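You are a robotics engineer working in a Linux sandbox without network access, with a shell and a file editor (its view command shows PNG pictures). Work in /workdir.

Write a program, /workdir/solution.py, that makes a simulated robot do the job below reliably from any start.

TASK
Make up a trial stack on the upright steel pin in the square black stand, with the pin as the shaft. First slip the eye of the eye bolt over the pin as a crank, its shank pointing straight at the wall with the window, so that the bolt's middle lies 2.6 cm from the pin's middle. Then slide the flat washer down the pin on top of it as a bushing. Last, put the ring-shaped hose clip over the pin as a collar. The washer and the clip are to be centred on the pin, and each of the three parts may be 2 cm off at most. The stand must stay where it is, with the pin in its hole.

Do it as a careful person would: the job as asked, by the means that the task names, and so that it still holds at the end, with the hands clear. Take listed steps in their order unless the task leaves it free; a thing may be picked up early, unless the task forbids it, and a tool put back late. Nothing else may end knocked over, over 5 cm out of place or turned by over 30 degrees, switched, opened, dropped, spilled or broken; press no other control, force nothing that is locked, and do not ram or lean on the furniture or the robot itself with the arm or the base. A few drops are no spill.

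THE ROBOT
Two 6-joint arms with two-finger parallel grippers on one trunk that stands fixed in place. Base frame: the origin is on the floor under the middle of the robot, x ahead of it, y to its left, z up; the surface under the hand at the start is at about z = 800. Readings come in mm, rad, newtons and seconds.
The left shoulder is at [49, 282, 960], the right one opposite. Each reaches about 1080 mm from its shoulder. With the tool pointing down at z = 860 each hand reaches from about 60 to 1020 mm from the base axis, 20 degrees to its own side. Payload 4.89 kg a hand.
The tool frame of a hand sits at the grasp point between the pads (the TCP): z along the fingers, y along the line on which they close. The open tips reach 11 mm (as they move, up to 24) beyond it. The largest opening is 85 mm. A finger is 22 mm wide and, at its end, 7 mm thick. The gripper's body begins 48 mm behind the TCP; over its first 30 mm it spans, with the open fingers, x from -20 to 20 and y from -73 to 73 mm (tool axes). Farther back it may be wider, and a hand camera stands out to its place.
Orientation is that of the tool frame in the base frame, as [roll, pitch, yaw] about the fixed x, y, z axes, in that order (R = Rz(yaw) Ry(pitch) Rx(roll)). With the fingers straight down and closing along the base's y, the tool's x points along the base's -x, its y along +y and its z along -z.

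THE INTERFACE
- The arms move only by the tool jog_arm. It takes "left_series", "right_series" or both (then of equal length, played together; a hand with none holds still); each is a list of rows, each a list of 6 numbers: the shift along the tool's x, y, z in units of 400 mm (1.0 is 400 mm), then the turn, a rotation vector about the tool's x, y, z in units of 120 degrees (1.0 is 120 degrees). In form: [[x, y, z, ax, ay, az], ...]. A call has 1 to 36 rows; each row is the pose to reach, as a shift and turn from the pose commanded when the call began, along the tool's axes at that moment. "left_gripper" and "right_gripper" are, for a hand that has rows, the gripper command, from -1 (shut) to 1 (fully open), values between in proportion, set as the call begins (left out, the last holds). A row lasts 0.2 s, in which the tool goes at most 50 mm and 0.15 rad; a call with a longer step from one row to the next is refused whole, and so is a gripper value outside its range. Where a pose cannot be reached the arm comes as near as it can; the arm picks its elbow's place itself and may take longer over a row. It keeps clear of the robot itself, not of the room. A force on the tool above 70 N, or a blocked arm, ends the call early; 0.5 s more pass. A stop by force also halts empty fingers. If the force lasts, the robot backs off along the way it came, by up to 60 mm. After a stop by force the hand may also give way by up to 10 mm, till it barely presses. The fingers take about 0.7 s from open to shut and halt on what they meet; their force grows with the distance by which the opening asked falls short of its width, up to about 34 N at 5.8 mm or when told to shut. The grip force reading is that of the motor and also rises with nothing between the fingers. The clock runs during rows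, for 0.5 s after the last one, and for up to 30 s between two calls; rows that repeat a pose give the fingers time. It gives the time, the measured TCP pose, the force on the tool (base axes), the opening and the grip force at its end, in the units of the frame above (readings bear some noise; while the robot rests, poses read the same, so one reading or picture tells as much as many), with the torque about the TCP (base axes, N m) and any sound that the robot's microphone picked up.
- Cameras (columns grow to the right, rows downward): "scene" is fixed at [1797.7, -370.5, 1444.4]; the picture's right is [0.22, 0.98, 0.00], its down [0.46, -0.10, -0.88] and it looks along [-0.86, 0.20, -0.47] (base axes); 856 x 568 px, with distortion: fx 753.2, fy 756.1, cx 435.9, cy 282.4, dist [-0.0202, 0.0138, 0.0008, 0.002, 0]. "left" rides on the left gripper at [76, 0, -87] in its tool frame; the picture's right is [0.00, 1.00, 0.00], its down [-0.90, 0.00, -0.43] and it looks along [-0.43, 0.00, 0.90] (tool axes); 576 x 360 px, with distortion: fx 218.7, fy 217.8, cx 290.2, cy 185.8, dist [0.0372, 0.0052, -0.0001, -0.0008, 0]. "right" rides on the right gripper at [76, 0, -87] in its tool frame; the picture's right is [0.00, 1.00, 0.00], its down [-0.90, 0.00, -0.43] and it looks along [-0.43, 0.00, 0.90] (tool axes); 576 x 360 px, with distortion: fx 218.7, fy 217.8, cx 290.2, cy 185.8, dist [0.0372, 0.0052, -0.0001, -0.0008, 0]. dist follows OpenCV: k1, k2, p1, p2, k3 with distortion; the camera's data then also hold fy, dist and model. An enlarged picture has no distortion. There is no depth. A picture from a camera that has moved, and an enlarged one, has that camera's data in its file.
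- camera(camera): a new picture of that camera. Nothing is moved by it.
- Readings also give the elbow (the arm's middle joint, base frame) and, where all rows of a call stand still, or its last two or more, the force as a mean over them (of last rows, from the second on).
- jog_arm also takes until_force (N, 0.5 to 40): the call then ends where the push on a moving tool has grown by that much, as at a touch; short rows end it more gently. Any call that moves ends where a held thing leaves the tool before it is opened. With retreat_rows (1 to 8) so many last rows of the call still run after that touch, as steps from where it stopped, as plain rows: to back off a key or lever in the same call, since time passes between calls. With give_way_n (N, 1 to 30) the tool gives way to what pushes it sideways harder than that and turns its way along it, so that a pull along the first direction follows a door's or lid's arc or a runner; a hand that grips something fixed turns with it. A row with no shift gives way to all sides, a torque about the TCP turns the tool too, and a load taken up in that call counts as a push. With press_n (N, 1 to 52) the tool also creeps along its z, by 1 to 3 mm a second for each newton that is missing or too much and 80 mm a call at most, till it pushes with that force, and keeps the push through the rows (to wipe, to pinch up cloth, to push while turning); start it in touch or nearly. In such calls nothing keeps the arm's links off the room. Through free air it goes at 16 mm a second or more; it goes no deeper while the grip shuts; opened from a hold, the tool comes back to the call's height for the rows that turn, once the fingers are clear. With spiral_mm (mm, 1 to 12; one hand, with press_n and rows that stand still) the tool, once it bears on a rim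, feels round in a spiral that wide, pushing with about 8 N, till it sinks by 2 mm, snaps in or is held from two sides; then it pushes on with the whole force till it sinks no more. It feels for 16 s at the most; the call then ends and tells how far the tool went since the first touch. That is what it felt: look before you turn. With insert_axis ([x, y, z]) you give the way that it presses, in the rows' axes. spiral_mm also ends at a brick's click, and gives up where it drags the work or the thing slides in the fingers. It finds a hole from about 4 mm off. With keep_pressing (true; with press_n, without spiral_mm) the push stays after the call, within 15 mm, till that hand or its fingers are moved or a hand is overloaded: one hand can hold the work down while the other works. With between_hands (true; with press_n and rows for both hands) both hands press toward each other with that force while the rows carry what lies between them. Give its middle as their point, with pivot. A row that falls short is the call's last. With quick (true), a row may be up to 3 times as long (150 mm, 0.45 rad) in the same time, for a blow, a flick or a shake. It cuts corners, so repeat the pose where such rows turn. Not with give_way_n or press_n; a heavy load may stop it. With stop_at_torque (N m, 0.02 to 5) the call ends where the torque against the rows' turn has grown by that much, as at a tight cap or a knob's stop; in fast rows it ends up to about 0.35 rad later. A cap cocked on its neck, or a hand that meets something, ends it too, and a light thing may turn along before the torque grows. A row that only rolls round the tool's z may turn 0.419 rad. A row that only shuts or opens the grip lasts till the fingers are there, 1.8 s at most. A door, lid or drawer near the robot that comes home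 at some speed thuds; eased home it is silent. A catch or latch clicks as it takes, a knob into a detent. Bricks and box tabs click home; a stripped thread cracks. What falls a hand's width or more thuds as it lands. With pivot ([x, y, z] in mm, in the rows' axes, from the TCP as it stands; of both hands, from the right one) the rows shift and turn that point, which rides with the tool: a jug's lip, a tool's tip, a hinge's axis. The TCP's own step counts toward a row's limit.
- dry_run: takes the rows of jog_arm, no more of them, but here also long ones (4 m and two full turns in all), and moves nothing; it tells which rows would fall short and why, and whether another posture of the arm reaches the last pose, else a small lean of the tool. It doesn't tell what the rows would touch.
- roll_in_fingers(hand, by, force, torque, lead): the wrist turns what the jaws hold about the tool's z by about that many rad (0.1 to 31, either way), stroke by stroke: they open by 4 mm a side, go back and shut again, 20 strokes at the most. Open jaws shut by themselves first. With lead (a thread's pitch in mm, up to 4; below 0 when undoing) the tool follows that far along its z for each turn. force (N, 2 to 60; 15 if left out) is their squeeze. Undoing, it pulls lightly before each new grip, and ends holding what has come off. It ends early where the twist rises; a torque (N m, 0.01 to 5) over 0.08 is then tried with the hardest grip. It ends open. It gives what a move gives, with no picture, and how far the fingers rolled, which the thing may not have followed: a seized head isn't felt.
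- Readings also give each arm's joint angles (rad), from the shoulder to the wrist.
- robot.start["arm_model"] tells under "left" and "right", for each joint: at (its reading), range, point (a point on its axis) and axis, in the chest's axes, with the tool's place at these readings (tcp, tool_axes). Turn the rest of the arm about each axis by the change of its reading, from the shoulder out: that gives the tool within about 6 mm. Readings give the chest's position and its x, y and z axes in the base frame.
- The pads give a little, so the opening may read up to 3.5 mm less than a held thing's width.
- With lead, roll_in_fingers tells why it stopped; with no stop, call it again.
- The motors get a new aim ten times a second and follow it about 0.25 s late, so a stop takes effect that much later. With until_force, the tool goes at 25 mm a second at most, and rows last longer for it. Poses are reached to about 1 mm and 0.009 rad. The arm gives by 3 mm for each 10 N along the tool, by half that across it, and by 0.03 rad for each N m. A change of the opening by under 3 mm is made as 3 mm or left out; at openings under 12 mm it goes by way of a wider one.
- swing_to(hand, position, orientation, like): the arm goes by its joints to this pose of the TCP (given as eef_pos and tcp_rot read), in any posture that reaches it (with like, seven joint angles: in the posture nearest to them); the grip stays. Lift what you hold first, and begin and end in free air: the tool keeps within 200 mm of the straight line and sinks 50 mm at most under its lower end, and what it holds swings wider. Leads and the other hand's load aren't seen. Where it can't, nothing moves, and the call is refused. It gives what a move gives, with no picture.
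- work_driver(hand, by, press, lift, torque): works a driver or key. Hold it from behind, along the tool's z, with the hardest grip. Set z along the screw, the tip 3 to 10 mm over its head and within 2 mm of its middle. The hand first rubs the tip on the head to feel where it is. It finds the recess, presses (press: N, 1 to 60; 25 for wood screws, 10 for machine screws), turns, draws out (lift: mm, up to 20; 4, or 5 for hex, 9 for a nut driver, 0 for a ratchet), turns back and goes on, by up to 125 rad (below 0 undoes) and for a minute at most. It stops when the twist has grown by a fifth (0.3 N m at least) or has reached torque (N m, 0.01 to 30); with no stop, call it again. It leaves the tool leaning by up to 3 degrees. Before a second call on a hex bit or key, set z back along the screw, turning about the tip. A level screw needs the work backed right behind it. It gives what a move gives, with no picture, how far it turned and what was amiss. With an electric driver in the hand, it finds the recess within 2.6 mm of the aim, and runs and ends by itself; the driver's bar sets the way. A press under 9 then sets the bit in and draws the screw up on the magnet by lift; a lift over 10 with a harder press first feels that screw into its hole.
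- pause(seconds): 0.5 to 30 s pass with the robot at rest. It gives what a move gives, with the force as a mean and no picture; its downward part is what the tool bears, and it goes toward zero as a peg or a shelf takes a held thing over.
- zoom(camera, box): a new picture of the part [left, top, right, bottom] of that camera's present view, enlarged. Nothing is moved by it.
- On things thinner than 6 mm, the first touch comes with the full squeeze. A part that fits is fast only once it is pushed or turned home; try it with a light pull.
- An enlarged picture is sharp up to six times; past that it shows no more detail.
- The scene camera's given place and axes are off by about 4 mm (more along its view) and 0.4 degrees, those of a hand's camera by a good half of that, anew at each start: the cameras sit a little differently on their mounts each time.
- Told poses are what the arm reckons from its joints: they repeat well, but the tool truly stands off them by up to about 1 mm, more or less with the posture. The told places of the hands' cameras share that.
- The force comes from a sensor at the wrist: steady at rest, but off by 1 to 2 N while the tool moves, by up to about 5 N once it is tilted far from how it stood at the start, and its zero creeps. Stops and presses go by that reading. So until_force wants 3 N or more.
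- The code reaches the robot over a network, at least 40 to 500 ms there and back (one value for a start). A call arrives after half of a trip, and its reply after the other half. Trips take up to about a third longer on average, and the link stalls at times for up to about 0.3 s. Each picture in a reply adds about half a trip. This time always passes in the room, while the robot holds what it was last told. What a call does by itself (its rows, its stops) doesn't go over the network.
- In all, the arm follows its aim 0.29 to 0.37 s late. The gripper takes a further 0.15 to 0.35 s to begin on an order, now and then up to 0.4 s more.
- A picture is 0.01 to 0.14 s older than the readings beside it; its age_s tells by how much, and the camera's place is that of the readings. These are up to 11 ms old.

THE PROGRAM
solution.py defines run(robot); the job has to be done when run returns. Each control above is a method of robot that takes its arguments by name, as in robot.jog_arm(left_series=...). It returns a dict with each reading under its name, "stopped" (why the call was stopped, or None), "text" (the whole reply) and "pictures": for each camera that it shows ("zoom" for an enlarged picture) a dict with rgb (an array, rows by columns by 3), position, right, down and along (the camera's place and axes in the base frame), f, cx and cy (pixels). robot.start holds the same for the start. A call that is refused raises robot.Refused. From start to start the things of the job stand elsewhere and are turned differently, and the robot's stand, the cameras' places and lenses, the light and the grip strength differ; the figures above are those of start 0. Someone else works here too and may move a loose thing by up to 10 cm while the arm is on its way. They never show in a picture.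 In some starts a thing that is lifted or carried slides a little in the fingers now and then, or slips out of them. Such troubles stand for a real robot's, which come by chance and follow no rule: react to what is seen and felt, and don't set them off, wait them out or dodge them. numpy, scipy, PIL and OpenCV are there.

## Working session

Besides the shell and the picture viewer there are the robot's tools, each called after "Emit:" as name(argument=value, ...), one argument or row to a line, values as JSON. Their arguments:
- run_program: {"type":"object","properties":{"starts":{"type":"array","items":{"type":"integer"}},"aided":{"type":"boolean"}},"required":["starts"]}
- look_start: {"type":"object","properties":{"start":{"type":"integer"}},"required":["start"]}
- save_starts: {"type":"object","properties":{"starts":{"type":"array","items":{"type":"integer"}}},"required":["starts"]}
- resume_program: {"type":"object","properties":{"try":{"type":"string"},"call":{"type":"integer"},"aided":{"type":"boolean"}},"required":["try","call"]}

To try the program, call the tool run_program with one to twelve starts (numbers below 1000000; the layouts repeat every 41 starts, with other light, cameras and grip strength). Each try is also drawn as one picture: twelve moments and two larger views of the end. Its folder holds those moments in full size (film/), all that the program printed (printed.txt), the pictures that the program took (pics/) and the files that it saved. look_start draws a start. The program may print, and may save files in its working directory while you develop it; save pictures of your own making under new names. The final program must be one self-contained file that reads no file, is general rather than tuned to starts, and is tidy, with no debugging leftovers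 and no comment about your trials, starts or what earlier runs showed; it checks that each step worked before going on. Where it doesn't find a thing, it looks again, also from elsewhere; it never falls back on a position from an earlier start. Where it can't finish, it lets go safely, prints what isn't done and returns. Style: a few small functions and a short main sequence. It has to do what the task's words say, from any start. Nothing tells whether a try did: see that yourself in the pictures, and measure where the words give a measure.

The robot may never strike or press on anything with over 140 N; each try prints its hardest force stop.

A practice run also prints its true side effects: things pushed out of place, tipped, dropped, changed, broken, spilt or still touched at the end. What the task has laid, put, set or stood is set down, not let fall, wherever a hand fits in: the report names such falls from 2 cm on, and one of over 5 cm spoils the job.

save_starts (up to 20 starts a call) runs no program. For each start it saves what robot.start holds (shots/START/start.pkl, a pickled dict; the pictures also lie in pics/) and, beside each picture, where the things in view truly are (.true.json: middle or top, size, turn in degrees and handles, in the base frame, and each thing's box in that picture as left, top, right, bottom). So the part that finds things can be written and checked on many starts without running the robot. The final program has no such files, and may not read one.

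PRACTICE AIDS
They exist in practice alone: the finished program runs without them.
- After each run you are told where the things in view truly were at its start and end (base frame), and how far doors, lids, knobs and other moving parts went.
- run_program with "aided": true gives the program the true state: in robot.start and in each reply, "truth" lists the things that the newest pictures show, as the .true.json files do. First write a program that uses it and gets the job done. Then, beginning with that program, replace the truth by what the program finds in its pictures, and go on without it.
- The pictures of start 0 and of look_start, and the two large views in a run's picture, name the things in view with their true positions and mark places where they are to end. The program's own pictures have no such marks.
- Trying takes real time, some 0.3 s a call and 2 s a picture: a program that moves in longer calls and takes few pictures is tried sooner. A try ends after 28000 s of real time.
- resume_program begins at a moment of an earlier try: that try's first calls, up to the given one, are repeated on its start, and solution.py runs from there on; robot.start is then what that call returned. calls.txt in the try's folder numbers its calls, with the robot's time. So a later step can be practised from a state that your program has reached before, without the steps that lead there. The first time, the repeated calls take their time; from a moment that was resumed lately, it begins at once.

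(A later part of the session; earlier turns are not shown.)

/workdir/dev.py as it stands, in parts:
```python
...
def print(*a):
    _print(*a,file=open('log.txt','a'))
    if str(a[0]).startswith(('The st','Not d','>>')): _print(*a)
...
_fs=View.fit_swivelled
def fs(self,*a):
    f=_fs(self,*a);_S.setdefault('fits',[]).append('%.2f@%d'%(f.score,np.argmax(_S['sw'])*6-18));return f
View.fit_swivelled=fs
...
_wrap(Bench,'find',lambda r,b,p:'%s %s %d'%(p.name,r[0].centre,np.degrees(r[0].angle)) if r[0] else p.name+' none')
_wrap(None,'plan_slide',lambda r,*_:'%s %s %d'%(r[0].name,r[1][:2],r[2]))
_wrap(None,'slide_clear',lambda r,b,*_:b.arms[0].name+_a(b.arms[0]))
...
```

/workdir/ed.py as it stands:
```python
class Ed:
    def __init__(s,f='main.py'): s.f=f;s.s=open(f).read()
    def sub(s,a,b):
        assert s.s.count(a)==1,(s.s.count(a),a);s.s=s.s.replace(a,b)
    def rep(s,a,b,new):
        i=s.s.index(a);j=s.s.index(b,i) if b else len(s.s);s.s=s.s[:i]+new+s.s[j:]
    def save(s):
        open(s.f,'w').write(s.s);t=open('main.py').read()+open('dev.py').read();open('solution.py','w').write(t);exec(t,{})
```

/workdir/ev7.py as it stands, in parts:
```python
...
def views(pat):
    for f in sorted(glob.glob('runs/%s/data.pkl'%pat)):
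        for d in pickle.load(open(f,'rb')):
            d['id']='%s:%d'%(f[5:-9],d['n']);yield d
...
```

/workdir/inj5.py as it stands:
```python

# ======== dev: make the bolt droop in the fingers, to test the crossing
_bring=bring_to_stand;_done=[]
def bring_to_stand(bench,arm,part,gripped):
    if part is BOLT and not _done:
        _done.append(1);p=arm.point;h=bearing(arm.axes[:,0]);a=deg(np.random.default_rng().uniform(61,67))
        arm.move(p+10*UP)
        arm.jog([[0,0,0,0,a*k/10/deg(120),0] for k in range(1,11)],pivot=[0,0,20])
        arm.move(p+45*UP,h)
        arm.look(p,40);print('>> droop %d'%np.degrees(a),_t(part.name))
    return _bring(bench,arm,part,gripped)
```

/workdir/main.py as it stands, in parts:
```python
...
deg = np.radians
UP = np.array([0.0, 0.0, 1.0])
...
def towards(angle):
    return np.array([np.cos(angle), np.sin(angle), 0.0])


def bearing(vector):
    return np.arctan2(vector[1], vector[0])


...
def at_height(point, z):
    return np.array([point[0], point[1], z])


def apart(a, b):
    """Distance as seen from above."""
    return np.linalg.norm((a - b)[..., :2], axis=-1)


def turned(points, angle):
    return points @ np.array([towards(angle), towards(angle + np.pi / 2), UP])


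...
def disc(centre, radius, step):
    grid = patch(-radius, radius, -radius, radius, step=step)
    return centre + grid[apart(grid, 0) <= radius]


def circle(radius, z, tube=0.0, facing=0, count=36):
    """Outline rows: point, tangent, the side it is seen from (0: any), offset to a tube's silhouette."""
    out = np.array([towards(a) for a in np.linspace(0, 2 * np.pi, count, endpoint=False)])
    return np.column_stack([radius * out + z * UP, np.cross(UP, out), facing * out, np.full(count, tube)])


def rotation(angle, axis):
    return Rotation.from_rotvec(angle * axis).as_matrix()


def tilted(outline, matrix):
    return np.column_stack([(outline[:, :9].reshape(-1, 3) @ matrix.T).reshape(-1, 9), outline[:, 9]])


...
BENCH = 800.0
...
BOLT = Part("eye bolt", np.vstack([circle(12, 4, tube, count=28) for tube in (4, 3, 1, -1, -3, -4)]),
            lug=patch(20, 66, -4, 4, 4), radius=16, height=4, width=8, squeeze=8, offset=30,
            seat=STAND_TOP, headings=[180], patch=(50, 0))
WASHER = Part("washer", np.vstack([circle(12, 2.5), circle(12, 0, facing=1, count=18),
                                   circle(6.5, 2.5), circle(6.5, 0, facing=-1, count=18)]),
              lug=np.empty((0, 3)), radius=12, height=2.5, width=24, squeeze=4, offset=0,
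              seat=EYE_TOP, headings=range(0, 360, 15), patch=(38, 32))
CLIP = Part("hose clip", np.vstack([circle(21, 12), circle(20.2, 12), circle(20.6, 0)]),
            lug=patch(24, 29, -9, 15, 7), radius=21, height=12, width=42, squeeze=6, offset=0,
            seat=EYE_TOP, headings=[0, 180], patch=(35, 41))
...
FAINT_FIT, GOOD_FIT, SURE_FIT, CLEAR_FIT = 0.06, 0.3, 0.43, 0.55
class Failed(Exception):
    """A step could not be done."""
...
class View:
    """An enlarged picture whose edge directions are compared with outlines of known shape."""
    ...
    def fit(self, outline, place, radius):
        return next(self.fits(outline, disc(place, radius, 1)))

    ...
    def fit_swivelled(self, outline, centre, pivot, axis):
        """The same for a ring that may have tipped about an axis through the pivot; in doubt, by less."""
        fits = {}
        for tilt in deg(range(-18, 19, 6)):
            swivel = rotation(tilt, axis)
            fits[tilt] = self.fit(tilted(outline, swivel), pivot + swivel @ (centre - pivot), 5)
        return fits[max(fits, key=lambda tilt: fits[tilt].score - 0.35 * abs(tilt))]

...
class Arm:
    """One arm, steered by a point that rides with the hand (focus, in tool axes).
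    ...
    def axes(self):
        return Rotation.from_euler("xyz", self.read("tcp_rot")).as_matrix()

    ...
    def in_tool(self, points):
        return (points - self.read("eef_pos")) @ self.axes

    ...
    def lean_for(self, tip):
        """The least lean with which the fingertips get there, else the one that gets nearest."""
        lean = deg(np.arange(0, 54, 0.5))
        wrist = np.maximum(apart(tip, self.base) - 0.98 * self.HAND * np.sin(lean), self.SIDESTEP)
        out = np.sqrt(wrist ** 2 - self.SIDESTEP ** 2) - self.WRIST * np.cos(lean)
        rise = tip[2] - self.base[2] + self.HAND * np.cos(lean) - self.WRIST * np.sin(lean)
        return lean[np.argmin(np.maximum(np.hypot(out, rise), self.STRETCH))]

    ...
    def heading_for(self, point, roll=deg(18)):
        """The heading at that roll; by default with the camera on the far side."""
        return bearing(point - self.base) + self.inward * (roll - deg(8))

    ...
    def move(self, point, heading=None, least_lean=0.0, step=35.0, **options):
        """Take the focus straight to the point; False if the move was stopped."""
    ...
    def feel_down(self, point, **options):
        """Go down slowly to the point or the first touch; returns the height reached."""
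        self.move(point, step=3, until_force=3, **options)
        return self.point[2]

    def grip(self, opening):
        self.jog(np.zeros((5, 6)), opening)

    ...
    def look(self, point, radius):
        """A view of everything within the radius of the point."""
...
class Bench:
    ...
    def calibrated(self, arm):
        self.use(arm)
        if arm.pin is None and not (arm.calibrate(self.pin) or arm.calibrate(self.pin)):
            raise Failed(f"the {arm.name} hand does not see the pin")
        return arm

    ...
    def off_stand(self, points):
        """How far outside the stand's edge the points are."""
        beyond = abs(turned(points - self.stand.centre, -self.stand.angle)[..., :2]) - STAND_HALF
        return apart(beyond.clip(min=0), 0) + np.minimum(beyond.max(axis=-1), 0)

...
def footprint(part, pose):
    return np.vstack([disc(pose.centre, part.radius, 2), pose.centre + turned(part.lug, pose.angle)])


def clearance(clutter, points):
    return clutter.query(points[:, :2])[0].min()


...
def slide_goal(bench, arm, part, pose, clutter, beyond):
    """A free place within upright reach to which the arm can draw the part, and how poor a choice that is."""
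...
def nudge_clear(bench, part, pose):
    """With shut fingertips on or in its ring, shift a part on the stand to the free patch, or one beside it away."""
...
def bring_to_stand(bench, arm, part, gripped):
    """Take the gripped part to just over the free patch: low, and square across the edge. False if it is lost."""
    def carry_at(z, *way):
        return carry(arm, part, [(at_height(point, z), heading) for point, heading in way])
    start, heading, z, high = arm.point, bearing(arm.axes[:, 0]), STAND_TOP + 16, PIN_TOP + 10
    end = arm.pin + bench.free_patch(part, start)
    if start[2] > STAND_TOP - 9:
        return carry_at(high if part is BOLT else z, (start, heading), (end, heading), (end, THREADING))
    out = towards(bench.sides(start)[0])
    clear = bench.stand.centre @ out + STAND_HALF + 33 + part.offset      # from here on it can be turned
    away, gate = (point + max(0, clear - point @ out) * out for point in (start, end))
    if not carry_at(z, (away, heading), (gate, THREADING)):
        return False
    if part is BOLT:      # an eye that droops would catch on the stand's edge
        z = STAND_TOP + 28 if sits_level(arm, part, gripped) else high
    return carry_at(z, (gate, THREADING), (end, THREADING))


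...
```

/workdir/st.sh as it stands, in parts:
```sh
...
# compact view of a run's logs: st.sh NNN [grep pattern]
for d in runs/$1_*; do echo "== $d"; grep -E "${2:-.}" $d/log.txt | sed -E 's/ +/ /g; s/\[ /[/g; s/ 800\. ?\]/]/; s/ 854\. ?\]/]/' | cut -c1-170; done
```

```bash
cd /workdir && cat > ev14.py <<'E'
from ev7 import *
RIM=np.vstack([circle(12,4,t,count=36) for t in (4,-4)])
for pat in ('03*','028*','027*','019*'):
  for d in views(pat):
    if d['who'] not in('aim','sits_level') or d['part']!='eye bolt': continue
    v=View(d['pic'],d['P'],d['shift']);ax=d['axes'];pads=d['tcp']+ax@Arm.TIP;c=pads+30*ax[:,0];piv=pads+4*UP
    out=[]
    for ol in (BOLT.ring,RIM):
        s={t:v.fit(tilted(ol,rotation(deg(-t),ax[:,1])),piv+rotation(deg(-t),ax[:,1])@(c-piv),5).score for t in range(-18,61,6)}
        b=max(s,key=s.get);p=max(s,key=lambda t:s[t]-.35*abs(deg(t)))
        out.append('best %3d %.2f pen %3d  at0 %.2f'%(b,s[b],p,s[0]))
    print('%-18s true %2d |'%(d['id'],d['T']['eye bolt']['tilt']),' | '.join(out))
E
python3 ev14.py | sort -k3 -n -r | head -48
```

```text
030_start166:36    true 52 | best  60 0.75 pen  60  at0 0.28 | best  60 0.79 pen  60  at0 0.18
031_start141:36    true 42 | best  42 0.71 pen  18  at0 0.49 | best  36 0.80 pen  36  at0 0.27
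031_start133:36    true 39 | best  36 0.82 pen  24  at0 0.58 | best  36 0.87 pen  24  at0 0.45
031_start175:36    true 36 | best  30 0.84 pen  24  at0 0.57 | best  30 0.87 pen  30  at0 0.37
028_start168:89    true 34 | best  54 0.61 pen   0  at0 0.30 | best  54 0.58 pen  54  at0 0.14
030_start175:36    true 17 | best   6 0.82 pen   6  at0 0.76 | best  12 0.87 pen   6  at0 0.71
028_start179:44    true  6 | best  18 0.60 pen   0  at0 0.55 | best  12 0.69 pen  12  at0 0.46
019_start52:32     true  4 | best   6 0.72 pen   0  at0 0.72 | best  12 0.77 pen   6  at0 0.69
019_start41:44     true  4 | best   0 0.69 pen   0  at0 0.69 | best  12 0.74 pen   0  at0 0.69
028_start172:64    true  3 | best   0 0.73 pen   0  at0 0.73 | best   6 0.76 pen   0  at0 0.76
019_start60:103    true  3 | best   6 0.67 pen   0  at0 0.67 | best  12 0.75 pen   0  at0 0.70
019_start43:72     true  3 | best   0 0.72 pen   0  at0 0.72 | best   6 0.76 pen   0  at0 0.76
019_start42:65     true  2 | best  12 0.75 pen   0  at0 0.72 | best   0 0.79 pen   0  at0 0.79
031_start141:85    true  1 | best   6 0.70 pen   0  at0 0.70 | best  12 0.83 pen   0  at0 0.79
028_start183:61    true  1 | best   6 0.71 pen   0  at0 0.71 | best   6 0.71 pen   6  at0 0.66
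028_start164:44    true  1 | best   0 0.71 pen   0  at0 0.71 | best  12 0.77 pen   6  at0 0.72
027_start139:46    true  1 | best   6 0.67 pen   0  at0 0.66 | best   6 0.76 pen   0  at0 0.73
027_start126:60    true  1 | best   0 0.72 pen   0  at0 0.72 | best  12 0.77 pen   0  at0 0.72
019_start54:46     true  1 | best   0 0.70 pen   0  at0 0.70 | best   6 0.78 pen   0  at0 0.75
019_start51:32     true  1 | best   0 0.61 pen   0  at0 0.61 | best  12 0.67 pen   6  at0 0.62
031_start133:83    true  0 | best   6 0.76 pen   0  at0 0.74 | best   6 0.87 pen   0  at0 0.85
030_start166:59    true  0 | best  12 0.74 pen   0  at0 0.72 | best  12 0.86 pen  12  at0 0.73
028_start181:66    true  0 | best   6 0.69 pen   0  at0 0.69 | best   6 0.76 pen   0  at0 0.76
028_start177:68    true  0 | best   6 0.66 pen   0  at0 0.66 | best   6 0.76 pen   0  at0 0.73
028_start175:32    true  0 | best   6 0.70 pen   6  at0 0.65 | best  12 0.74 pen   0  at0 0.72
028_start171:60    true  0 | best  -6 0.67 pen   0  at0 0.67 | best   6 0.77 pen   0  at0 0.75
028_start170:32    true  0 | best   6 0.63 pen   0  at0 0.63 | best   6 0.72 pen   6  at0 0.67
028_start168:141   true  0 | best   0 0.66 pen   0  at0 0.66 | best  12 0.82 pen  12  at0 0.71
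028_start166:32    true  0 | best   0 0.73 pen   0  at0 0.73 | best   6 0.80 pen   0  at0 0.76
028_start165:88    true  0 | best  -6 0.61 pen   0  at0 0.59 | best   6 0.72 pen   0  at0 0.68
027_start141:32    true  0 | best   6 0.70 pen   0  at0 0.69 | best  12 0.75 pen   0  at0 0.68
027_start133:64    true  0 | best   0 0.75 pen   0  at0 0.75 | best   6 0.81 pen   0  at0 0.78
019_start56:34     true  0 | best   6 0.72 pen   0  at0 0.71 | best   6 0.78 pen   6  at0 0.74
019_start49:54     true  0 | best   0 0.72 pen   0  at0 0.72 | best   6 0.77 pen   0  at0 0.74
019_start48:60     true  0 | best   6 0.72 pen   0  at0 0.71 | best  12 0.76 pen   6  at0 0.71
019_start47:42     true  0 | best   6 0.71 pen   0  at0 0.70 | best   6 0.76 pen   0  at0 0.74
019_start45:32     true  0 | best   0 0.71 pen   0  at0 0.71 | best  12 0.73 pen   0  at0 0.71
019_start43:32     true  0 | best   0 0.71 pen   0  at0 0.71 | best   6 0.76 pen   0  at0 0.75
```

```bash
cd /workdir && cat > e_.py <<'E'
from ed import Ed
e=Ed()
e.sub('FAINT_FIT, GOOD_FIT, SURE_FIT, CLEAR_FIT = 0.06, 0.3, 0.43, 0.55','FAINT_FIT, GOOD_FIT, CLEAR_FIT = 0.06, 0.3, 0.55')
e.sub('def fit_swivelled(self, outline, centre, pivot, axis):','def fit_swivelled(self, outline, centre, pivot, axis, degrees=range(-18, 19, 6)):')
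e.sub('for tilt in deg(range(-18, 19, 6)):','for tilt in deg(degrees):')
e.rep("    fit = arm.look(centre, part.radius + 12).fit_swivelled(ring, centre, pads, arm.axes[:, 1])","def bring_to_stand(",'''    view, swivel = arm.look(centre, part.radius + 12), (ring, centre, pads, arm.axes[:, 1])
    fit = view.fit_swivelled(*swivel)
    if part is BOLT and view.fit_swivelled(*swivel, degrees=(-36, -48, -60)).score > fit.score:
        return False
    if fit.score > GOOD_FIT:
        arm.focus = arm.in_tool(fit.place)
    return fit.score > GOOD_FIT or part is CLIP      # the clip is wide enough to go on unmeasured


''')
e.sub("PIN_TOP + (5 if part is WASHER else 11))","PIN_TOP + (5 if part is WASHER else 11 if part is CLIP else 15))")
e.save()
E
python3 e_.py && awk 'length>120' main.py; cat > ev15.py <<'E'
from ev7 import *
for pat in sys.argv[1:]:
  for d in views(pat):
    if d['who'] not in('aim','sits_level') or d['part']!='eye bolt': continue
    v=View(d['pic'],d['P'],d['shift']);ax=d['axes'];pads=d['tcp']+ax@Arm.TIP;s=(BOLT.ring,pads+30*ax[:,0],pads,ax[:,1])
    a,b=v.fit_swivelled(*s).score,v.fit_swivelled(*s,degrees=(-36,-48,-60)).score
    print('%.2f t%d(%.2f)'%(b-a,d['T']['eye bolt']['tilt'],a))
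E
python3 ev15.py '03*' '028*' '027*' '019*' '023*' | sort -g -r | tr '\n' ';'
```

```text
0.48 t52(0.28);0.29 t34(0.30);0.05 t39(0.76);-0.01 t42(0.64);-0.02 t36(0.72);-0.12 t1(0.70);-0.12 t0(0.72);-0.13 t0(0.66);-0.14 t17(0.82);-0.15 t3(0.73);-0.16 t0(0.74);-0.16 t0(0.65);-0.18 t3(0.67);-0.18 t0(0.71);-0.20 t1(0.66);-0.20 t1(0.61);-0.20 t0(0.70);-0.20 t0(0.69);-0.20 t0(0.59);-0.21 t6(0.59);-0.21 t4(0.72);-0.21 t1(0.72);-0.21 t0(0.72);-0.21 t0(0.71);-0.21 t0(0.70);-0.21 t0(0.69);-0.21 t0(0.63);-0.22 t0(0.71);-0.22 t0(0.71);-0.22 t0(0.69);-0.22 t0(0.67);-0.23 t4(0.69);-0.23 t1(0.72);-0.23 t0(0.75);-0.23 t0(0.71);-0.23 t0(0.66);-0.24 t3(0.67);-0.24 t1(0.71);-0.25 t2(0.72);-0.25 t1(0.70);-0.25 t0(0.73);-0.25 t0(0.69);-0.27 t3(0.72);-0.27 t1(0.71);
```

```bash
cd /workdir && cat > e_.py <<'E'
from ed import Ed
e=Ed()
e.sub("degrees=(-36, -48, -60)).score > fit.score:","degrees=(-36, -48, -60)).score > 0.9 * fit.score:")
e.save()
E
sed -i 's/def fs(self,\*a):/def fs(self,*a,**k):/; s/f=_fs(self,\*a);/f=_fs(self,*a,**k);/' dev.py && python3 e_.py && cat main.py dev.py inj5.py | sed 's/if start\[2\] > STAND_TOP - 9:/if bench.off_stand(start) < 0:/' > solution.py && python3 -c "import solution"
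```

```text
(no output)
```

Emit:
run_program(
  starts=[175,133,141,170],
  aided=true,
)

```text
start 175: the program ran to its end; ended at 251 s after 166 calls; force stops 0; side effects: none; picture: runs/032_start175/film.png
truly, at the start (base frame, mm): eye bolt middle [864.0, -181.0, 804.0], turned -90.0 degrees; white bench top [845.0, -200.0, 800.0], turned -90.0 degrees; washer middle [636.0, 9.0, 801.0], turned 70.0 degrees; hose clip middle [977.0, 110.0, 806.0], turned -58.0 degrees; pin stand middle [763.0, -11.0, 809.0], turned -135.0 degrees; dowel pin middle [763.0, 26.0, 829.0], turned -135.0 degrees
truly, at the end (base frame, mm): eye bolt middle [762.0, -1.0, 822.0], turned -90.0 degrees; white bench top [845.0, -200.0, 800.0], turned -90.0 degrees; washer middle [764.0, 26.0, 827.0], turned 71.0 degrees; hose clip middle [763.0, 21.0, 829.0], turned 1.0 degrees
>> droop 61 T[883, -236, 849] y-93 t34
The stack is made up.

start 133: the program ran to its end; ended at 244 s after 146 calls; force stops 0; side effects: none; picture: runs/032_start133/film.png
truly, at the start (base frame, mm): eye bolt middle [928.0, -146.0, 804.0], turned -90.0 degrees; white bench top [895.0, -200.0, 800.0], turned -90.0 degrees; washer middle [634.0, -34.0, 801.0], turned -88.0 degrees; hose clip middle [850.0, 106.0, 806.0], turned -23.0 degrees; pin stand middle [813.0, -11.0, 809.0], turned -135.0 degrees; dowel pin middle [813.0, 26.0, 829.0], turned -135.0 degrees
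truly, at the end (base frame, mm): eye bolt middle [813.0, -1.0, 822.0], turned -90.0 degrees; white bench top [895.0, -200.0, 800.0], turned -90.0 degrees; washer middle [813.0, 27.0, 827.0], turned -164.0 degrees; hose clip middle [813.0, 23.0, 829.0], turned 0.0 degrees
truly, parts that move: bench scale tare button slides from 0 (shut) to 2 (open) mm: -0 at the start, -0 to -0 on the way, -0 at the end
>> droop 66 T[891, -122, 847] y-51 t1
The stack is made up.

start 141: the program ran to its end; ended at 276 s after 167 calls; force stops 0; side effects: none; picture: runs/032_start141/film.png
truly, at the start (base frame, mm): eye bolt middle [843.0, -155.0, 804.0], turned -90.0 degrees; white bench top [895.0, -200.0, 800.0], turned -90.0 degrees; washer middle [706.0, 2.0, 801.0], turned 5.0 degrees; hose clip middle [986.0, 43.0, 806.0], turned -169.0 degrees; dowel pin middle [813.0, 26.0, 829.0], turned -135.0 degrees; pin stand middle [813.0, -11.0, 809.0], turned -135.0 degrees
truly, at the end (base frame, mm): eye bolt middle [813.0, -2.0, 822.0], turned -90.0 degrees; white bench top [895.0, -200.0, 800.0], turned -90.0 degrees; washer middle [813.0, 26.0, 827.0], turned 5.0 degrees; hose clip middle [814.0, 30.0, 828.0], turned 177.0 degrees
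truly, parts that move: bench scale tare button slides from 0 (shut) to 2 (open) mm: -0 at the start, -0 to -0 on the way, -0 at the end
>> droop 66 T[842, -152, 851] y-89 t42
The stack is made up.

start 170: the program ran to its end; ended at 282 s after 172 calls; force stops 0; side effects: none; picture: runs/032_start170/film.png
truly, at the start (base frame, mm): eye bolt middle [917.0, -201.0, 804.0], turned -90.0 degrees; white bench top [945.0, -200.0, 800.0], turned -90.0 degrees; washer middle [954.0, -250.0, 801.0], turned -50.0 degrees; hose clip middle [993.0, 166.0, 806.0], turned -19.0 degrees
truly, at the end (base frame, mm): eye bolt middle [863.0, -3.0, 822.0], turned -90.0 degrees; white bench top [945.0, -200.0, 800.0], turned -90.0 degrees; washer middle [863.0, 25.0, 827.0], turned -36.0 degrees; hose clip middle [863.0, 23.0, 829.0], turned 1.0 degrees
>> droop 63 T[917, -199, 850] y-91 t38
The stack is made up.
```

```bash
cd /workdir && for s in 175 133 141 170; do echo == $s; awk '/find washer/{exit} 1' runs/032_start$s/log.txt | sed -E 's/ +/ /g' | cut -c1-140 | tail -n +4; done
```

```text
== 175
 31 find eye bolt [ 884.3 -211.5 800. ] 266 0.68 0.67 T[886, -238, 804] y-92 t0
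 37 pick_up True right [ 884.8 -211.1 799.5] w7.6 g40.6 0.56 T[884, -238, 804] y-93 t0
>> droop 61 T[883, -236, 849] y-93 t34
 44 sits_level True pin[761. 25.3 854. ] focus[26.3 -1.1 33.3] w7.6 0.61@-18 0.49@6 T[831, -119, 842] y-90 t34
 48 sits_level False pin[761.1 25.4 854. ] focus[26.3 -1.1 33.3] w7.6 0.64 0.81@-18 0.75@6 T[763, -46, 864] y-90 t34
 48 thread False [761.1 -24.2 847.5] w7.6 g40.6 T[763, -46, 864] y-90 t34
 59 find eye bolt [760.9 -23.8 818. ] 270 0.77 0.71 0.69 T[763, -52, 822] y-90 t0
 66 pick_up True right [760.6 -27.6 820.2] w7.6 g40.8 0.76 T[761, -52, 822] y-90 t0
 71 sits_level True pin[761. 25.4 854. ] focus[32.4 -1.5 24. ] w7.6 0.54 0.73@0 0.59@-18 T[761, -49, 867] y-90 t0
 75 thread True [760.6 25.4 820.1] w7.6 g41.1 T[762, -1, 822] y-90 t0
 80 is_seated True 0.77 0.84@0 T[762, -1, 822] y-90 t0
== 133
 31 find eye bolt [926.2 -50.7 800. ] 270 0.72 0.69 T[927, -77, 804] y-88 t0
 31 plan_slide right [ 874.2 -102.7] -1 T[927, -77, 804] y-88 t0
 39 slide_clear right[ 872.8 -103.3 799.8] w0.0 g30.2 0.71 T[892, -122, 804] y-52 t0
 43 find eye bolt [ 874.7 -101.6 800. ] 305 0.69 T[892, -122, 804] y-52 t0
 49 pick_up True right [ 875.6 -102.3 799.3] w7.6 g37.2 0.57 T[892, -122, 804] y-51 t0
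 !SHORT 51 ['right hand out of reach, approached as far as the arm can: row 4 (row 4: joint 3 at its end (1 is at the shoulder); short by 3.
>> droop 66 T[891, -122, 847] y-51 t1
 56 sits_level True pin[813.3 26.4 854. ] focus[34. 0.2 20.9] w7.6 0.71@6 0.51@-12 T[883, -119, 839] y-90 t1
 60 sits_level True pin[813. 26.3 854. ] focus[32.2 0.7 24. ] w7.6 0.77 0.75@0 0.53@-18 T[813, -54, 847] y-90 t1
 64 thread True [813.3 26. 817.6] w7.6 g37.1 T[813, -1, 822] y-90 t1
 69 is_seated True 0.77 0.82@6 T[813, -1, 822] y-90 t0
== 141
>> droop 66 T[842, -152, 851] y-89 t42
 34 sits_level False pin[812.8 26.2 854. ] focus[30. 0. 24.] w7.6 0.38@-18 0.58@6 T[881, -118, 841] y-90 t42
 38 sits_level False pin[812.7 26. 854. ] focus[30. 0. 24.] w7.6 0.61 0.64@-18 0.72@6 T[813, -48, 871] y-90 t42
 38 thread False [812.8 -23.4 864.2] w7.6 g22.1 T[813, -48, 871] y-90 t42
 49 find eye bolt [813.8 -29.6 818. ] 269 0.73 0.75 0.76 T[812, -57, 822] y-90 t0
 56 pick_up True right [812.3 -31. 820.7] w7.6 g21.7 0.69 T[812, -57, 822] y-90 t0
 61 sits_level True pin[813. 26.5 854. ] focus[32.4 -0.6 24. ] w7.6 0.59 0.65@-18 0.57@-12 T[814, -49, 866] y-90 t1
 65 thread True [812.7 26.2 820.7] w7.6 g22.1 T[813, -2, 822] y-90 t0
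 70 is_seated True 0.75 0.80@6 T[813, -2, 822] y-90 t0
== 170
>> droop 63 T[917, -199, 850] y-91 t38
 34 sits_level False pin[863.8 26.6 854. ] focus[30. 0. 24.] w7.5 0.39@-18 0.52@6 T[933, -119, 842] y-92 t36
 38 sits_level False pin[863.6 26.3 854. ] focus[30. 0. 24.] w7.5 0.61 0.69@-18 0.71@6 T[863, -49, 872] y-90 t38
 38 thread False [863.7 -23.5 864. ] w7.5 g38.5 T[863, -49, 872] y-90 t38
 49 find eye bolt [866.1 -29.7 818. ] 269 0.71 0.72 0.76 T[864, -57, 822] y-90 t0
 56 pick_up True right [865.1 -30.8 820.2] w7.5 g37.8 0.70 T[865, -57, 822] y-90 t0
 61 sits_level True pin[863.6 26.6 854. ] focus[33.1 0.9 24. ] w7.5 0.64 0.62@-12 0.51@-12 T[864, -50, 865] y-90 t1
 65 thread True [863.8 26.4 820.3] w7.5 g37.3 T[863, -3, 822] y-90 t0
 70 is_seated True 0.74 0.79@12 T[863, -3, 822] y-90 t0
```

```bash
cd /workdir && cp main.py main_v8.py && cat main.py dev.py > solution.py
```

```text
(no output)
```

Emit:
run_program(
  starts=[205,207,208,209,210,212,214,217,219,221,222,223],
  aided=true,
)

```text
start 205: the program ran to its end; ended at 246 s after 158 calls; force stops 0; side effects: none; picture: runs/033_start205/film.png
truly, at the start (base frame, mm): eye bolt middle [1055.0, -153.0, 804.0], turned -90.0 degrees; white bench top [945.0, -250.0, 800.0], turned -90.0 degrees; washer middle [702.0, -206.0, 801.0], turned 73.0 degrees; hose clip middle [1007.0, 34.0, 806.0], turned -89.0 degrees; dowel pin middle [863.0, -24.0, 829.0], turned -135.0 degrees; pin stand middle [863.0, -61.0, 809.0], turned -135.0 degrees
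truly, at the end (base frame, mm): eye bolt middle [863.0, -51.0, 822.0], turned -90.0 degrees; white bench top [945.0, -250.0, 800.0], turned -90.0 degrees; washer middle [863.0, -25.0, 827.0], turned 88.0 degrees; hose clip middle [861.0, -27.0, 829.0], turned -2.0 degrees
The stack is made up.

start 207: the program ran to its end; ended at 284 s after 192 calls; force stops 0; side effects: none; picture: runs/033_start207/film.png
truly, at the start (base frame, mm): eye bolt middle [840.0, -173.0, 804.0], turned -90.0 degrees; white bench top [845.0, -200.0, 800.0], turned -90.0 degrees; washer middle [681.0, -116.0, 801.0], turned 69.0 degrees; hose clip middle [1003.0, 90.0, 806.0], turned -92.0 degrees; dowel pin middle [763.0, 26.0, 829.0], turned -135.0 degrees; pin stand middle [763.0, -11.0, 809.0], turned -135.0 degrees
truly, at the end (base frame, mm): eye bolt middle [763.0, 0.0, 822.0], turned -90.0 degrees; white bench top [845.0, -200.0, 800.0], turned -90.0 degrees; washer middle [764.0, 26.0, 827.0], turned 94.0 degrees; hose clip middle [764.0, 30.0, 828.0], turned 180.0 degrees
The stack is made up.

start 208: the program ran to its end; ended at 195 s after 137 calls; force stops 0; side effects: none; picture: runs/033_start208/film.png
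truly, at the start (base frame, mm): eye bolt middle [798.0, -224.0, 804.0], turned -90.0 degrees; white bench top [845.0, -200.0, 800.0], turned -90.0 degrees; washer middle [615.0, -60.0, 801.0], turned 63.0 degrees; hose clip middle [894.0, 182.0, 806.0], turned -53.0 degrees; dowel pin middle [763.0, 26.0, 829.0], turned -135.0 degrees; pin stand middle [763.0, -11.0, 809.0], turned -135.0 degrees
truly, at the end (base frame, mm): eye bolt middle [763.0, 0.0, 822.0], turned -90.0 degrees; white bench top [845.0, -200.0, 800.0], turned -90.0 degrees; washer middle [764.0, 27.0, 827.0], turned 63.0 degrees; hose clip middle [763.0, 24.0, 829.0], turned 0.0 degrees
truly, parts that move: pendant power key slides from 0 (shut) to 2 (open) mm: -0 at the start, -0 to -0 on the way, -0 at the end; pendant stop key slides from 0 (shut) to 2 (open) mm: -0 at the start, -0 to -0 on the way, -0 at the end
The stack is made up.

start 209: the program ran to its end; ended at 222 s after 134 calls; force stops 0; side effects: none; picture: runs/033_start209/film.png
truly, at the start (base frame, mm): eye bolt middle [852.0, -202.0, 804.0], turned -90.0 degrees; white bench top [895.0, -200.0, 800.0], turned -90.0 degrees; washer middle [688.0, -79.0, 801.0], turned -172.0 degrees; hose clip middle [1026.0, 35.0, 806.0], turned -152.0 degrees; dowel pin middle [813.0, 26.0, 829.0], turned -135.0 degrees
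truly, at the end (base frame, mm): eye bolt middle [813.0, -2.0, 822.0], turned -90.0 degrees; white bench top [895.0, -200.0, 800.0], turned -90.0 degrees; washer middle [813.0, 26.0, 827.0], turned -171.0 degrees; hose clip middle [815.0, 29.0, 828.0], turned 175.0 degrees
truly, parts that move: bench scale tare button slides from 0 (shut) to 2 (open) mm: -0 at the start, -0 to -0 on the way, -0 at the end
The stack is made up.

start 210: the program ran to its end; ended at 84 s after 45 calls; force stops 0; side effects: none; picture: runs/033_start210/film.png
truly, at the start (base frame, mm): eye bolt middle [1037.0, -82.0, 804.0], turned -90.0 degrees; white bench top [895.0, -200.0, 800.0], turned -90.0 degrees; washer middle [640.0, -52.0, 801.0], turned -51.0 degrees; hose clip middle [981.0, 46.0, 806.0], turned -55.0 degrees; pin stand middle [813.0, -11.0, 809.0], turned -135.0 degrees; dowel pin middle [813.0, 26.0, 829.0], turned -135.0 degrees
truly, at the end (base frame, mm): eye bolt middle [1144.0, -65.0, 804.0], turned -32.0 degrees; white bench top [895.0, -200.0, 800.0], turned -90.0 degrees; washer middle [640.0, -52.0, 801.0], turned -51.0 degrees; hose clip middle [981.0, 46.0, 806.0], turned -55.0 degrees
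Not done: eye bolt, washer, hose clip (the eye bolt is out of reach).

start 212: the program ran to its end; ended at 268 s after 156 calls; force stops 0; side effects: none; picture: runs/033_start212/film.png
truly, at the start (base frame, mm): eye bolt middle [1015.0, -116.0, 804.0], turned -90.0 degrees; white bench top [945.0, -150.0, 800.0], turned -90.0 degrees; washer middle [696.0, 58.0, 801.0], turned -83.0 degrees; hose clip middle [985.0, 117.0, 806.0], turned 168.0 degrees; dowel pin middle [863.0, 76.0, 829.0], turned -135.0 degrees; pin stand middle [863.0, 39.0, 809.0], turned -135.0 degrees
truly, at the end (base frame, mm): eye bolt middle [863.0, 48.0, 822.0], turned -90.0 degrees; white bench top [945.0, -150.0, 800.0], turned -90.0 degrees; washer middle [862.0, 75.0, 827.0], turned -39.0 degrees; hose clip middle [865.0, 81.0, 828.0], turned 177.0 degrees
truly, parts that move: bench scale tare button slides from 0 (shut) to 2 (open) mm: -0 at the start, -0 to -0 on the way, -0 at the end
The stack is made up.

start 214: the program ran to its end; ended at 304 s after 152 calls; force stops 0; side effects: none; picture: runs/033_start214/film.png
truly, at the start (base frame, mm): eye bolt middle [1036.0, -83.0, 804.0], turned -90.0 degrees; white bench top [895.0, -250.0, 800.0], turned -90.0 degrees; washer middle [783.0, -227.0, 801.0], turned 43.0 degrees; hose clip middle [1023.0, 93.0, 806.0], turned -80.0 degrees; pin stand middle [813.0, -61.0, 809.0], turned -135.0 degrees; dowel pin middle [813.0, -24.0, 829.0], turned -135.0 degrees
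truly, at the end (base frame, mm): eye bolt middle [812.0, -50.0, 822.0], turned -90.0 degrees; white bench top [895.0, -250.0, 800.0], turned -90.0 degrees; washer middle [813.0, -24.0, 827.0], turned 58.0 degrees; hose clip middle [811.0, -20.0, 828.0], turned -179.0 degrees
The stack is made up.

start 217: the program ran to its end; ended at 276 s after 139 calls; force stops 0; side effects: none; picture: runs/033_start217/film.png
truly, at the start (base frame, mm): eye bolt middle [1035.0, -34.0, 804.0], turned -90.0 degrees; white bench top [945.0, -200.0, 800.0], turned -90.0 degrees; washer middle [825.0, -261.0, 801.0], turned -37.0 degrees; hose clip middle [955.0, 91.0, 806.0], turned -97.0 degrees; dowel pin middle [863.0, 26.0, 829.0], turned -135.0 degrees; pin stand middle [863.0, -11.0, 809.0], turned -135.0 degrees
truly, at the end (base frame, mm): eye bolt middle [863.0, -1.0, 822.0], turned -90.0 degrees; white bench top [945.0, -200.0, 800.0], turned -90.0 degrees; washer middle [863.0, 25.0, 827.0], turned -21.0 degrees; hose clip middle [862.0, 31.0, 828.0], turned -174.0 degrees
truly, parts that move: bench scale tare button slides from 0 (shut) to 2 (open) mm: -0 at the start, -0 to -0 on the way, -0 at the end
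The stack is made up.

start 219: the program ran to its end; ended at 270 s after 139 calls; force stops 0; side effects: none; picture: runs/033_start219/film.png
truly, at the start (base frame, mm): eye bolt middle [1043.0, 8.0, 804.0], turned -90.0 degrees; white bench top [895.0, -150.0, 800.0], turned -90.0 degrees; washer middle [864.0, -180.0, 801.0], turned -89.0 degrees; hose clip middle [954.0, 153.0, 806.0], turned 94.0 degrees; dowel pin middle [813.0, 76.0, 829.0], turned -135.0 degrees; pin stand middle [813.0, 39.0, 809.0], turned -135.0 degrees
truly, at the end (base frame, mm): eye bolt middle [813.0, 49.0, 822.0], turned -90.0 degrees; white bench top [895.0, -150.0, 800.0], turned -90.0 degrees; washer middle [814.0, 76.0, 827.0], turned -74.0 degrees; hose clip middle [820.0, 68.0, 830.0], turned 18.0 degrees
truly, parts that move: bench scale tare button slides from 0 (shut) to 2 (open) mm: -0 at the start, -0 to -0 on the way, -0 at the end
The stack is made up.

start 221: the program ran to its end; ended at 273 s after 170 calls; force stops 0; side effects: none; picture: runs/033_start221/film.png
truly, at the start (base frame, mm): eye bolt middle [974.0, -202.0, 804.0], turned -90.0 degrees; white bench top [945.0, -200.0, 800.0], turned -90.0 degrees; washer middle [764.0, -199.0, 801.0], turned 179.0 degrees; hose clip middle [981.0, 159.0, 806.0], turned -42.0 degrees
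truly, at the end (base frame, mm): eye bolt middle [863.0, -1.0, 822.0], turned -90.0 degrees; white bench top [945.0, -200.0, 800.0], turned -90.0 degrees; washer middle [863.0, 26.0, 827.0], turned -166.0 degrees; hose clip middle [863.0, 23.0, 829.0], turned 0.0 degrees
truly, parts that move: bench scale tare button slides from 0 (shut) to 2 (open) mm: -0 at the start, -0 to -0 on the way, -0 at the end
The stack is made up.

start 222: the program ran to its end; ended at 226 s after 141 calls; force stops 0; side effects: none; picture: runs/033_start222/film.png
truly, at the start (base frame, mm): eye bolt middle [976.0, -30.0, 804.0], turned -90.0 degrees; white bench top [945.0, -200.0, 800.0], turned -90.0 degrees; washer middle [728.0, -158.0, 801.0], turned -99.0 degrees; hose clip middle [1035.0, 99.0, 806.0], turned 162.0 degrees; dowel pin middle [863.0, 26.0, 829.0], turned -135.0 degrees; pin stand middle [863.0, -11.0, 809.0], turned -135.0 degrees
truly, at the end (base frame, mm): eye bolt middle [863.0, -1.0, 822.0], turned -90.0 degrees; white bench top [945.0, -200.0, 800.0], turned -90.0 degrees; washer middle [863.0, 26.0, 827.0], turned -83.0 degrees; hose clip middle [862.0, 30.0, 828.0], turned -179.0 degrees
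The stack is made up.

start 223: the program ran to its end; ended at 213 s after 144 calls; force stops 0; side effects: none; picture: runs/033_start223/film.png
truly, at the start (base frame, mm): eye bolt middle [843.0, -155.0, 804.0], turned -90.0 degrees; white bench top [895.0, -200.0, 800.0], turned -90.0 degrees; washer middle [706.0, 2.0, 801.0], turned 5.0 degrees; hose clip middle [986.0, 43.0, 806.0], turned -169.0 degrees; dowel pin middle [813.0, 26.0, 829.0], turned -135.0 degrees
truly, at the end (base frame, mm): eye bolt middle [813.0, 0.0, 822.0], turned -90.0 degrees; white bench top [895.0, -200.0, 800.0], turned -90.0 degrees; washer middle [813.0, 25.0, 827.0], turned 6.0 degrees; hose clip middle [816.0, 32.0, 828.0], turned 168.0 degrees
truly, parts that move: bench scale tare button slides from 0 (shut) to 2 (open) mm: -0 at the start, -0 to -0 on the way, -0 at the end
The stack is made up.
```

```bash
cd /workdir && sed -E 's/ +/ /g' runs/033_start210/log.txt | cut -c1-170; echo; echo gate/aim bolt:; grep -h "sits_level" runs/033_*/log.txt | grep -E "w[78]\.[0-9] " | sed -E 's/ +/ /g; s/.*sits_level (\w+).*focus(\[[^]]*\]) w[0-9.]+ (.*) T\[.*t([0-9]+)/\1 \2 \3 t\4/' | tr '\n' ';'; echo; sed -E 's/ +/ /g' runs/033_start219/log.txt | cut -c1-150 | tail -8; grep -h -c "left the tool" runs/033_*/log.txt | tr '\n' ' '; python3 - <<'E'
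import pickle,numpy as np
s=pickle.load(open('shots/5/start.pkl','rb'));print(s['chest position'],s['arm_model']['right']['point'])
E
```

```text
 13 calibrate right True [812.7 24. 854. ] 0.61 0.80 0.78 
 31 find eye bolt [1035.9 -55. 800. ] 268 0.27 0.68 0.69 T[1037, -82, 804] y-90 t0
 31 plan_slide right [ 879.9 -120. ] -1 T[1037, -82, 804] y-90 t0
 35 slide_clear right[1034.1 -56.3 827.9] w57.3 g0.0 0.03 T[1122, -67, 804] y-34 t0
 42 find eye bolt [1122.5 -51.4 800. ] 325 0.70 0.69 T[1144, -65, 804] y-32 t0
Not done: eye bolt, washer, hose clip (the eye bolt is out of reach).
cpu 11

gate/aim bolt:
True [28.8 -0.3 24. ] 0.69@0 0.46@-18 t0;True [29. -0.7 24. ] 0.67 0.73@0 0.56@-18 t1;True [30.7 -0.8 24. ] 0.67@6 0.49@-12 t0;True [30.5 -0.9 24. ] 0.63 0.73@0 0.53@-18 t0;True [28.5 -1.9 24. ] 0.47@-12 0.40@-12 t0;True [29.2 -0.9 24. ] 0.65 0.62@0 0.43@-18 t0;True [29.8 -1.2 24. ] 0.64@0 0.44@-18 t0;True [30. -1.2 24. ] 0.73 0.72@0 0.48@-18 t0;True [30.4 -0.7 24. ] 0.74@0 0.51@-18 t7;True [30.1 -1.1 24. ] 0.72 0.77@0 0.56@-18 t1;True [30.7 -1.8 24. ] 0.64@0 0.46@-18 t0;True [30.4 -1.2 24. ] 0.71 0.71@6 0.48@-12 t0;True [29.8 0.1 24. ] 0.64@0 0.48@-18 t4;True [29.5 0. 24. ] 0.67 0.67@-6 0.47@-18 t0;True [27.1 -0.7 24. ] 0.69@0 0.49@-18 t1;True [27.1 -0.8 24. ] 0.63 0.74@0 0.56@-18 t1;True [29.8 1.5 24.1] 0.62@0 0.44@-18 t4;True [30. 1.4 24. ] 0.64 0.69@6 0.51@-12 t1;True [30.8 1.4 24.1] 0.72@0 0.52@-18 t2;True [30.5 1.4 24. ] 0.66 0.74@0 0.54@-18 t2;True [30.5 1.5 24. ] 0.70@0 0.50@-18 t1;True [30.5 1.3 24. ] 0.67 0.72@0 0.52@-18 t1;
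107 find hose clip [946.2 154.8 800. ] 4 0.82 T[954, 153, 806] y94 t0
114 calibrate left True [813.1 75. 854. ] 0.82 0.87 0.72 T[954, 153, 806] y94 t0
120 pick_up True left [947.2 153.1 799.3] w40.8 g12.5 0.63 T[954, 153, 806] y94 t0
126 sits_level True pin[813.1 75.3 854. ] focus[ 0. 0. 24.] w40.8 0.77 0.22@-6 T[854, 33, 842] y13 t3
130 thread True [813.3 75.4 824.9] w40.8 g11.6 T[814, 68, 832] y14 t2
135 is_seated True 0.76 0.50@6 T[820, 68, 830] y18 t20
The stack is made up.
cpu 19
0 3 0 0 0 0 0 0 0 1 0 1 [-0.2, 0.1, 960.1] [[60.0, -420.0, 0.0], [43.6, -283.0, 0.0], [43.6, -283.0, 0.0], [44.4, -414.8, 424.7], [426.6, -369.0, 350.4], [411.5, -242.9, 350.4], [510.7, -231.0, 250.3]]
```

View /workdir/runs/033_start210/film.png

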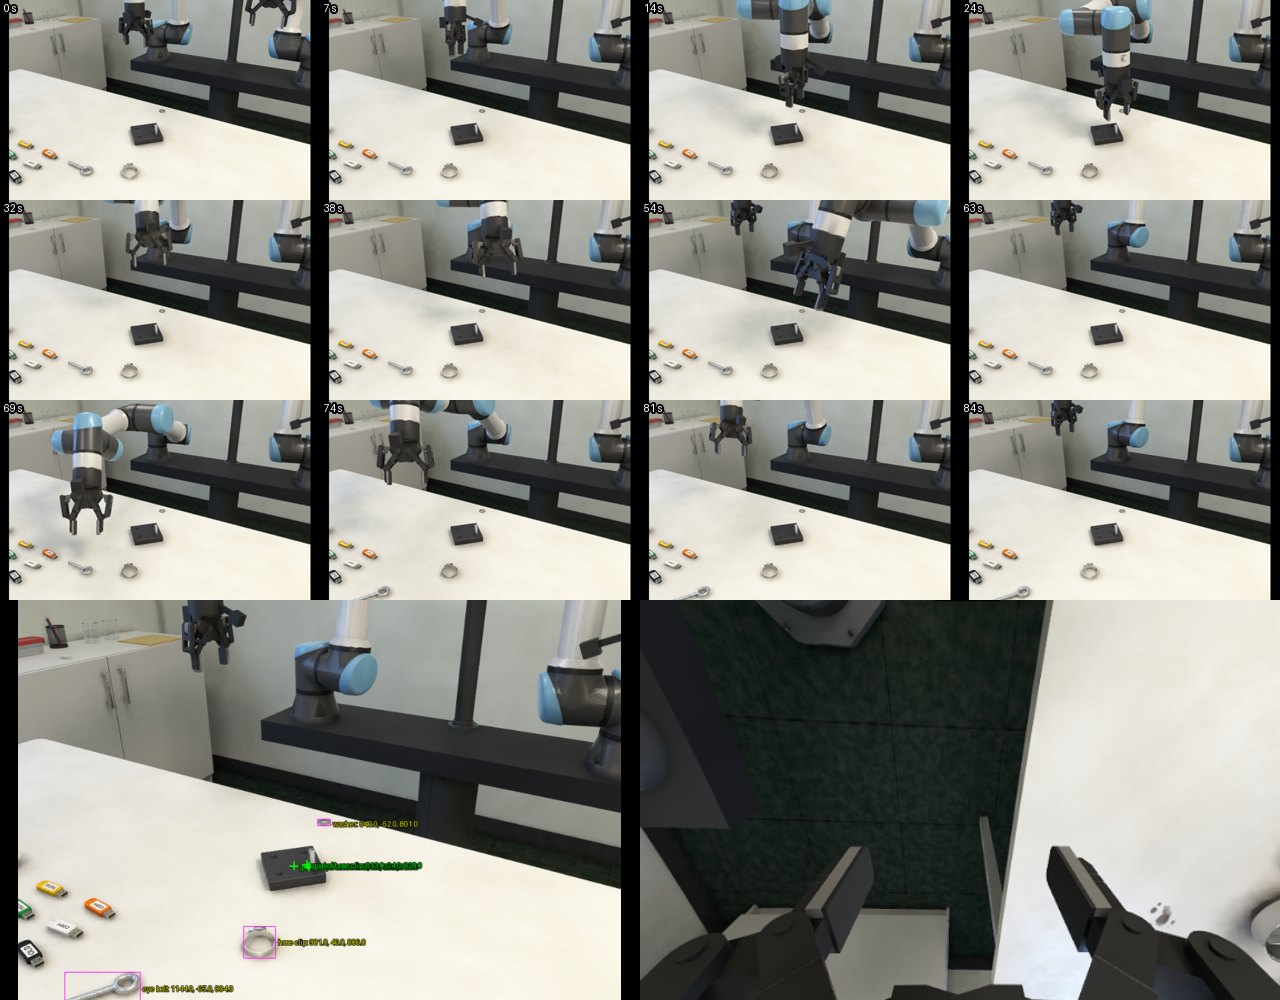

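```bash
cd /workdir && cat > e_.py <<'E'
from ed import Ed
e=Ed()
e.rep('def slide_goal(','def nudge_clear(','''def slide_goal(bench, arm, part, pose, clutter, hold, astride):
    """A free place within upright reach to which the arm can draw the part, and how poor a choice that is."""
    def cost(goal):
        way = np.linspace(pose.centre, goal, 20)[2:]
        brushes_stand = bench.off_stand(way).min() < min(part.radius + 10, bench.off_stand(pose.centre))
        way = np.vstack([way, way + hold])
        too_far = max(0, apart(goal, arm.base) + part.offset - arm.UPRIGHT_REACH) + max(0, bench.pin[0] - 150 - goal[0])
        room = 20 * min(clearance(clutter, way), part.radius + 18) + 3 * min(clearance(clutter, goal[None]), 65)
        return apart(goal, pose.centre) + 4 * too_far - room + 1000 * brushes_stand
    goals = disc(pose.centre, 260, 13)
    length, pull = apart(goals, pose.centre), (pose.centre - goals) @ arm.outward(pose.centre)
    goal = min(goals[(length > 25) & ((not astride) | (pull > 0.85 * length))], key=cost)
    return goal, cost(goal)


def plan_slide(bench, part, pose, clutter):
    """The arm, the goal, the way from the ring's middle to the fingertips, and whether they pull astride from behind.

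    Otherwise they are shut, and are set into the ring or on what can be reached of the part.
    """
    plans = []
    for arm in bench.arms:
        outward, spare = arm.outward(pose.centre), arm.FULL_REACH - apart(pose.centre, arm.base)
        x, y, _ = turned(footprint(part, pose) - pose.centre, -bearing(outward)).T
        behind = x[abs(y) > 0.75 * part.radius].max() + part.height + 1
        astride = part is not BOLT and behind < spare
        hold = (behind if astride else np.clip(spare, 1 - part.radius, -1.5)) * outward
        if part is BOLT and spare < -8:
            hold = min(hold, 56 * towards(pose.angle), key=lambda way: way @ outward)
        hook = pose.centre + hold
        wrist_hits_pin = arm.lean_for(hook + 8 * UP) > deg(41) and apart(hook - 290 * outward, bench.pin) < 65
        if apart(hook, arm.base) < arm.FULL_REACH + 2 and not wrist_hits_pin:
            goal, cost = slide_goal(bench, arm, part, pose, clutter, hold, astride)
            plans.append((cost + 200 * (not astride) + 200 * (spare < 0), arm, goal, hold, astride))
    if not plans:
        raise Failed(f"the {part.name} is out of reach")
    return min(plans, key=lambda plan: plan[0])[1:]


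def slide_clear(bench, part, pose, clutter):
    """Draw the part over the bench with the fingertips to where it can be gripped."""
    arm, goal, hold, astride = plan_slide(bench, part, pose, clutter)
    bench.calibrated(arm).focus = Arm.HEEL
    outward, lean = arm.outward(pose.centre), deg(30)
    above = pose.centre + (0 if astride else hold) + 28 * UP
    arm.move(above - 30 * outward + 65 * UP, arm.heading_for(above), lean, opening=2 * part.radius + 25)
    arm.move(above, least_lean=lean)
    close = arm.look(pose.centre, part.radius + 20).fit(part.ring, pose.centre, 8)
    if close.score < GOOD_FIT:
        return
    hook, end = close.place + hold, goal + hold
    arm.grip(1.75 * part.radius if astride else 0)
    arm.move(hook + 20 * UP, arm.heading_for(hook), lean)
    z = arm.feel_down(hook - 4 * UP, least_lean=lean) - 0.5
    if z < hook[2] + 14:
        arm.move(at_height(hook, z), least_lean=lean)
        arm.move(at_height(end, z), arm.heading_for(end), lean, step=8)
        if astride:
            arm.grip(part.width + 6)
        bench.last_seen[part.name] = goal


''')
e.save()
E
sed -i "s/'%s %s %d'%(r\[0\].name,r\[1\]\[:2\],r\[2\])/'%s %s %s %s'%(r[0].name,r[1][:2],r[2][:2],r[3])/" dev.py && python3 e_.py && awk 'length>120' main.py
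cat > inj6.py <<'E'

# ======== dev: push the bolt out to the end of the reach, and pretend a shorter reach, to test the shank hold
_ps=plan_slide;_done=[]
def plan_slide(bench,part,pose,clutter):
    arm,goal,hold,astride=_ps(bench,part,pose,clutter)
    if part is BOLT and not _done:
        _done.append(1);goal=at_height(arm.base+1086*towards(bearing(pose.centre-arm.base)+arm.inward*0.02),BENCH);Arm.FULL_REACH=1066.
    return arm,goal,hold,astride
E
cat main.py dev.py inj6.py > solution.py && python3 -c "import solution"
```

```text
(no output)
```

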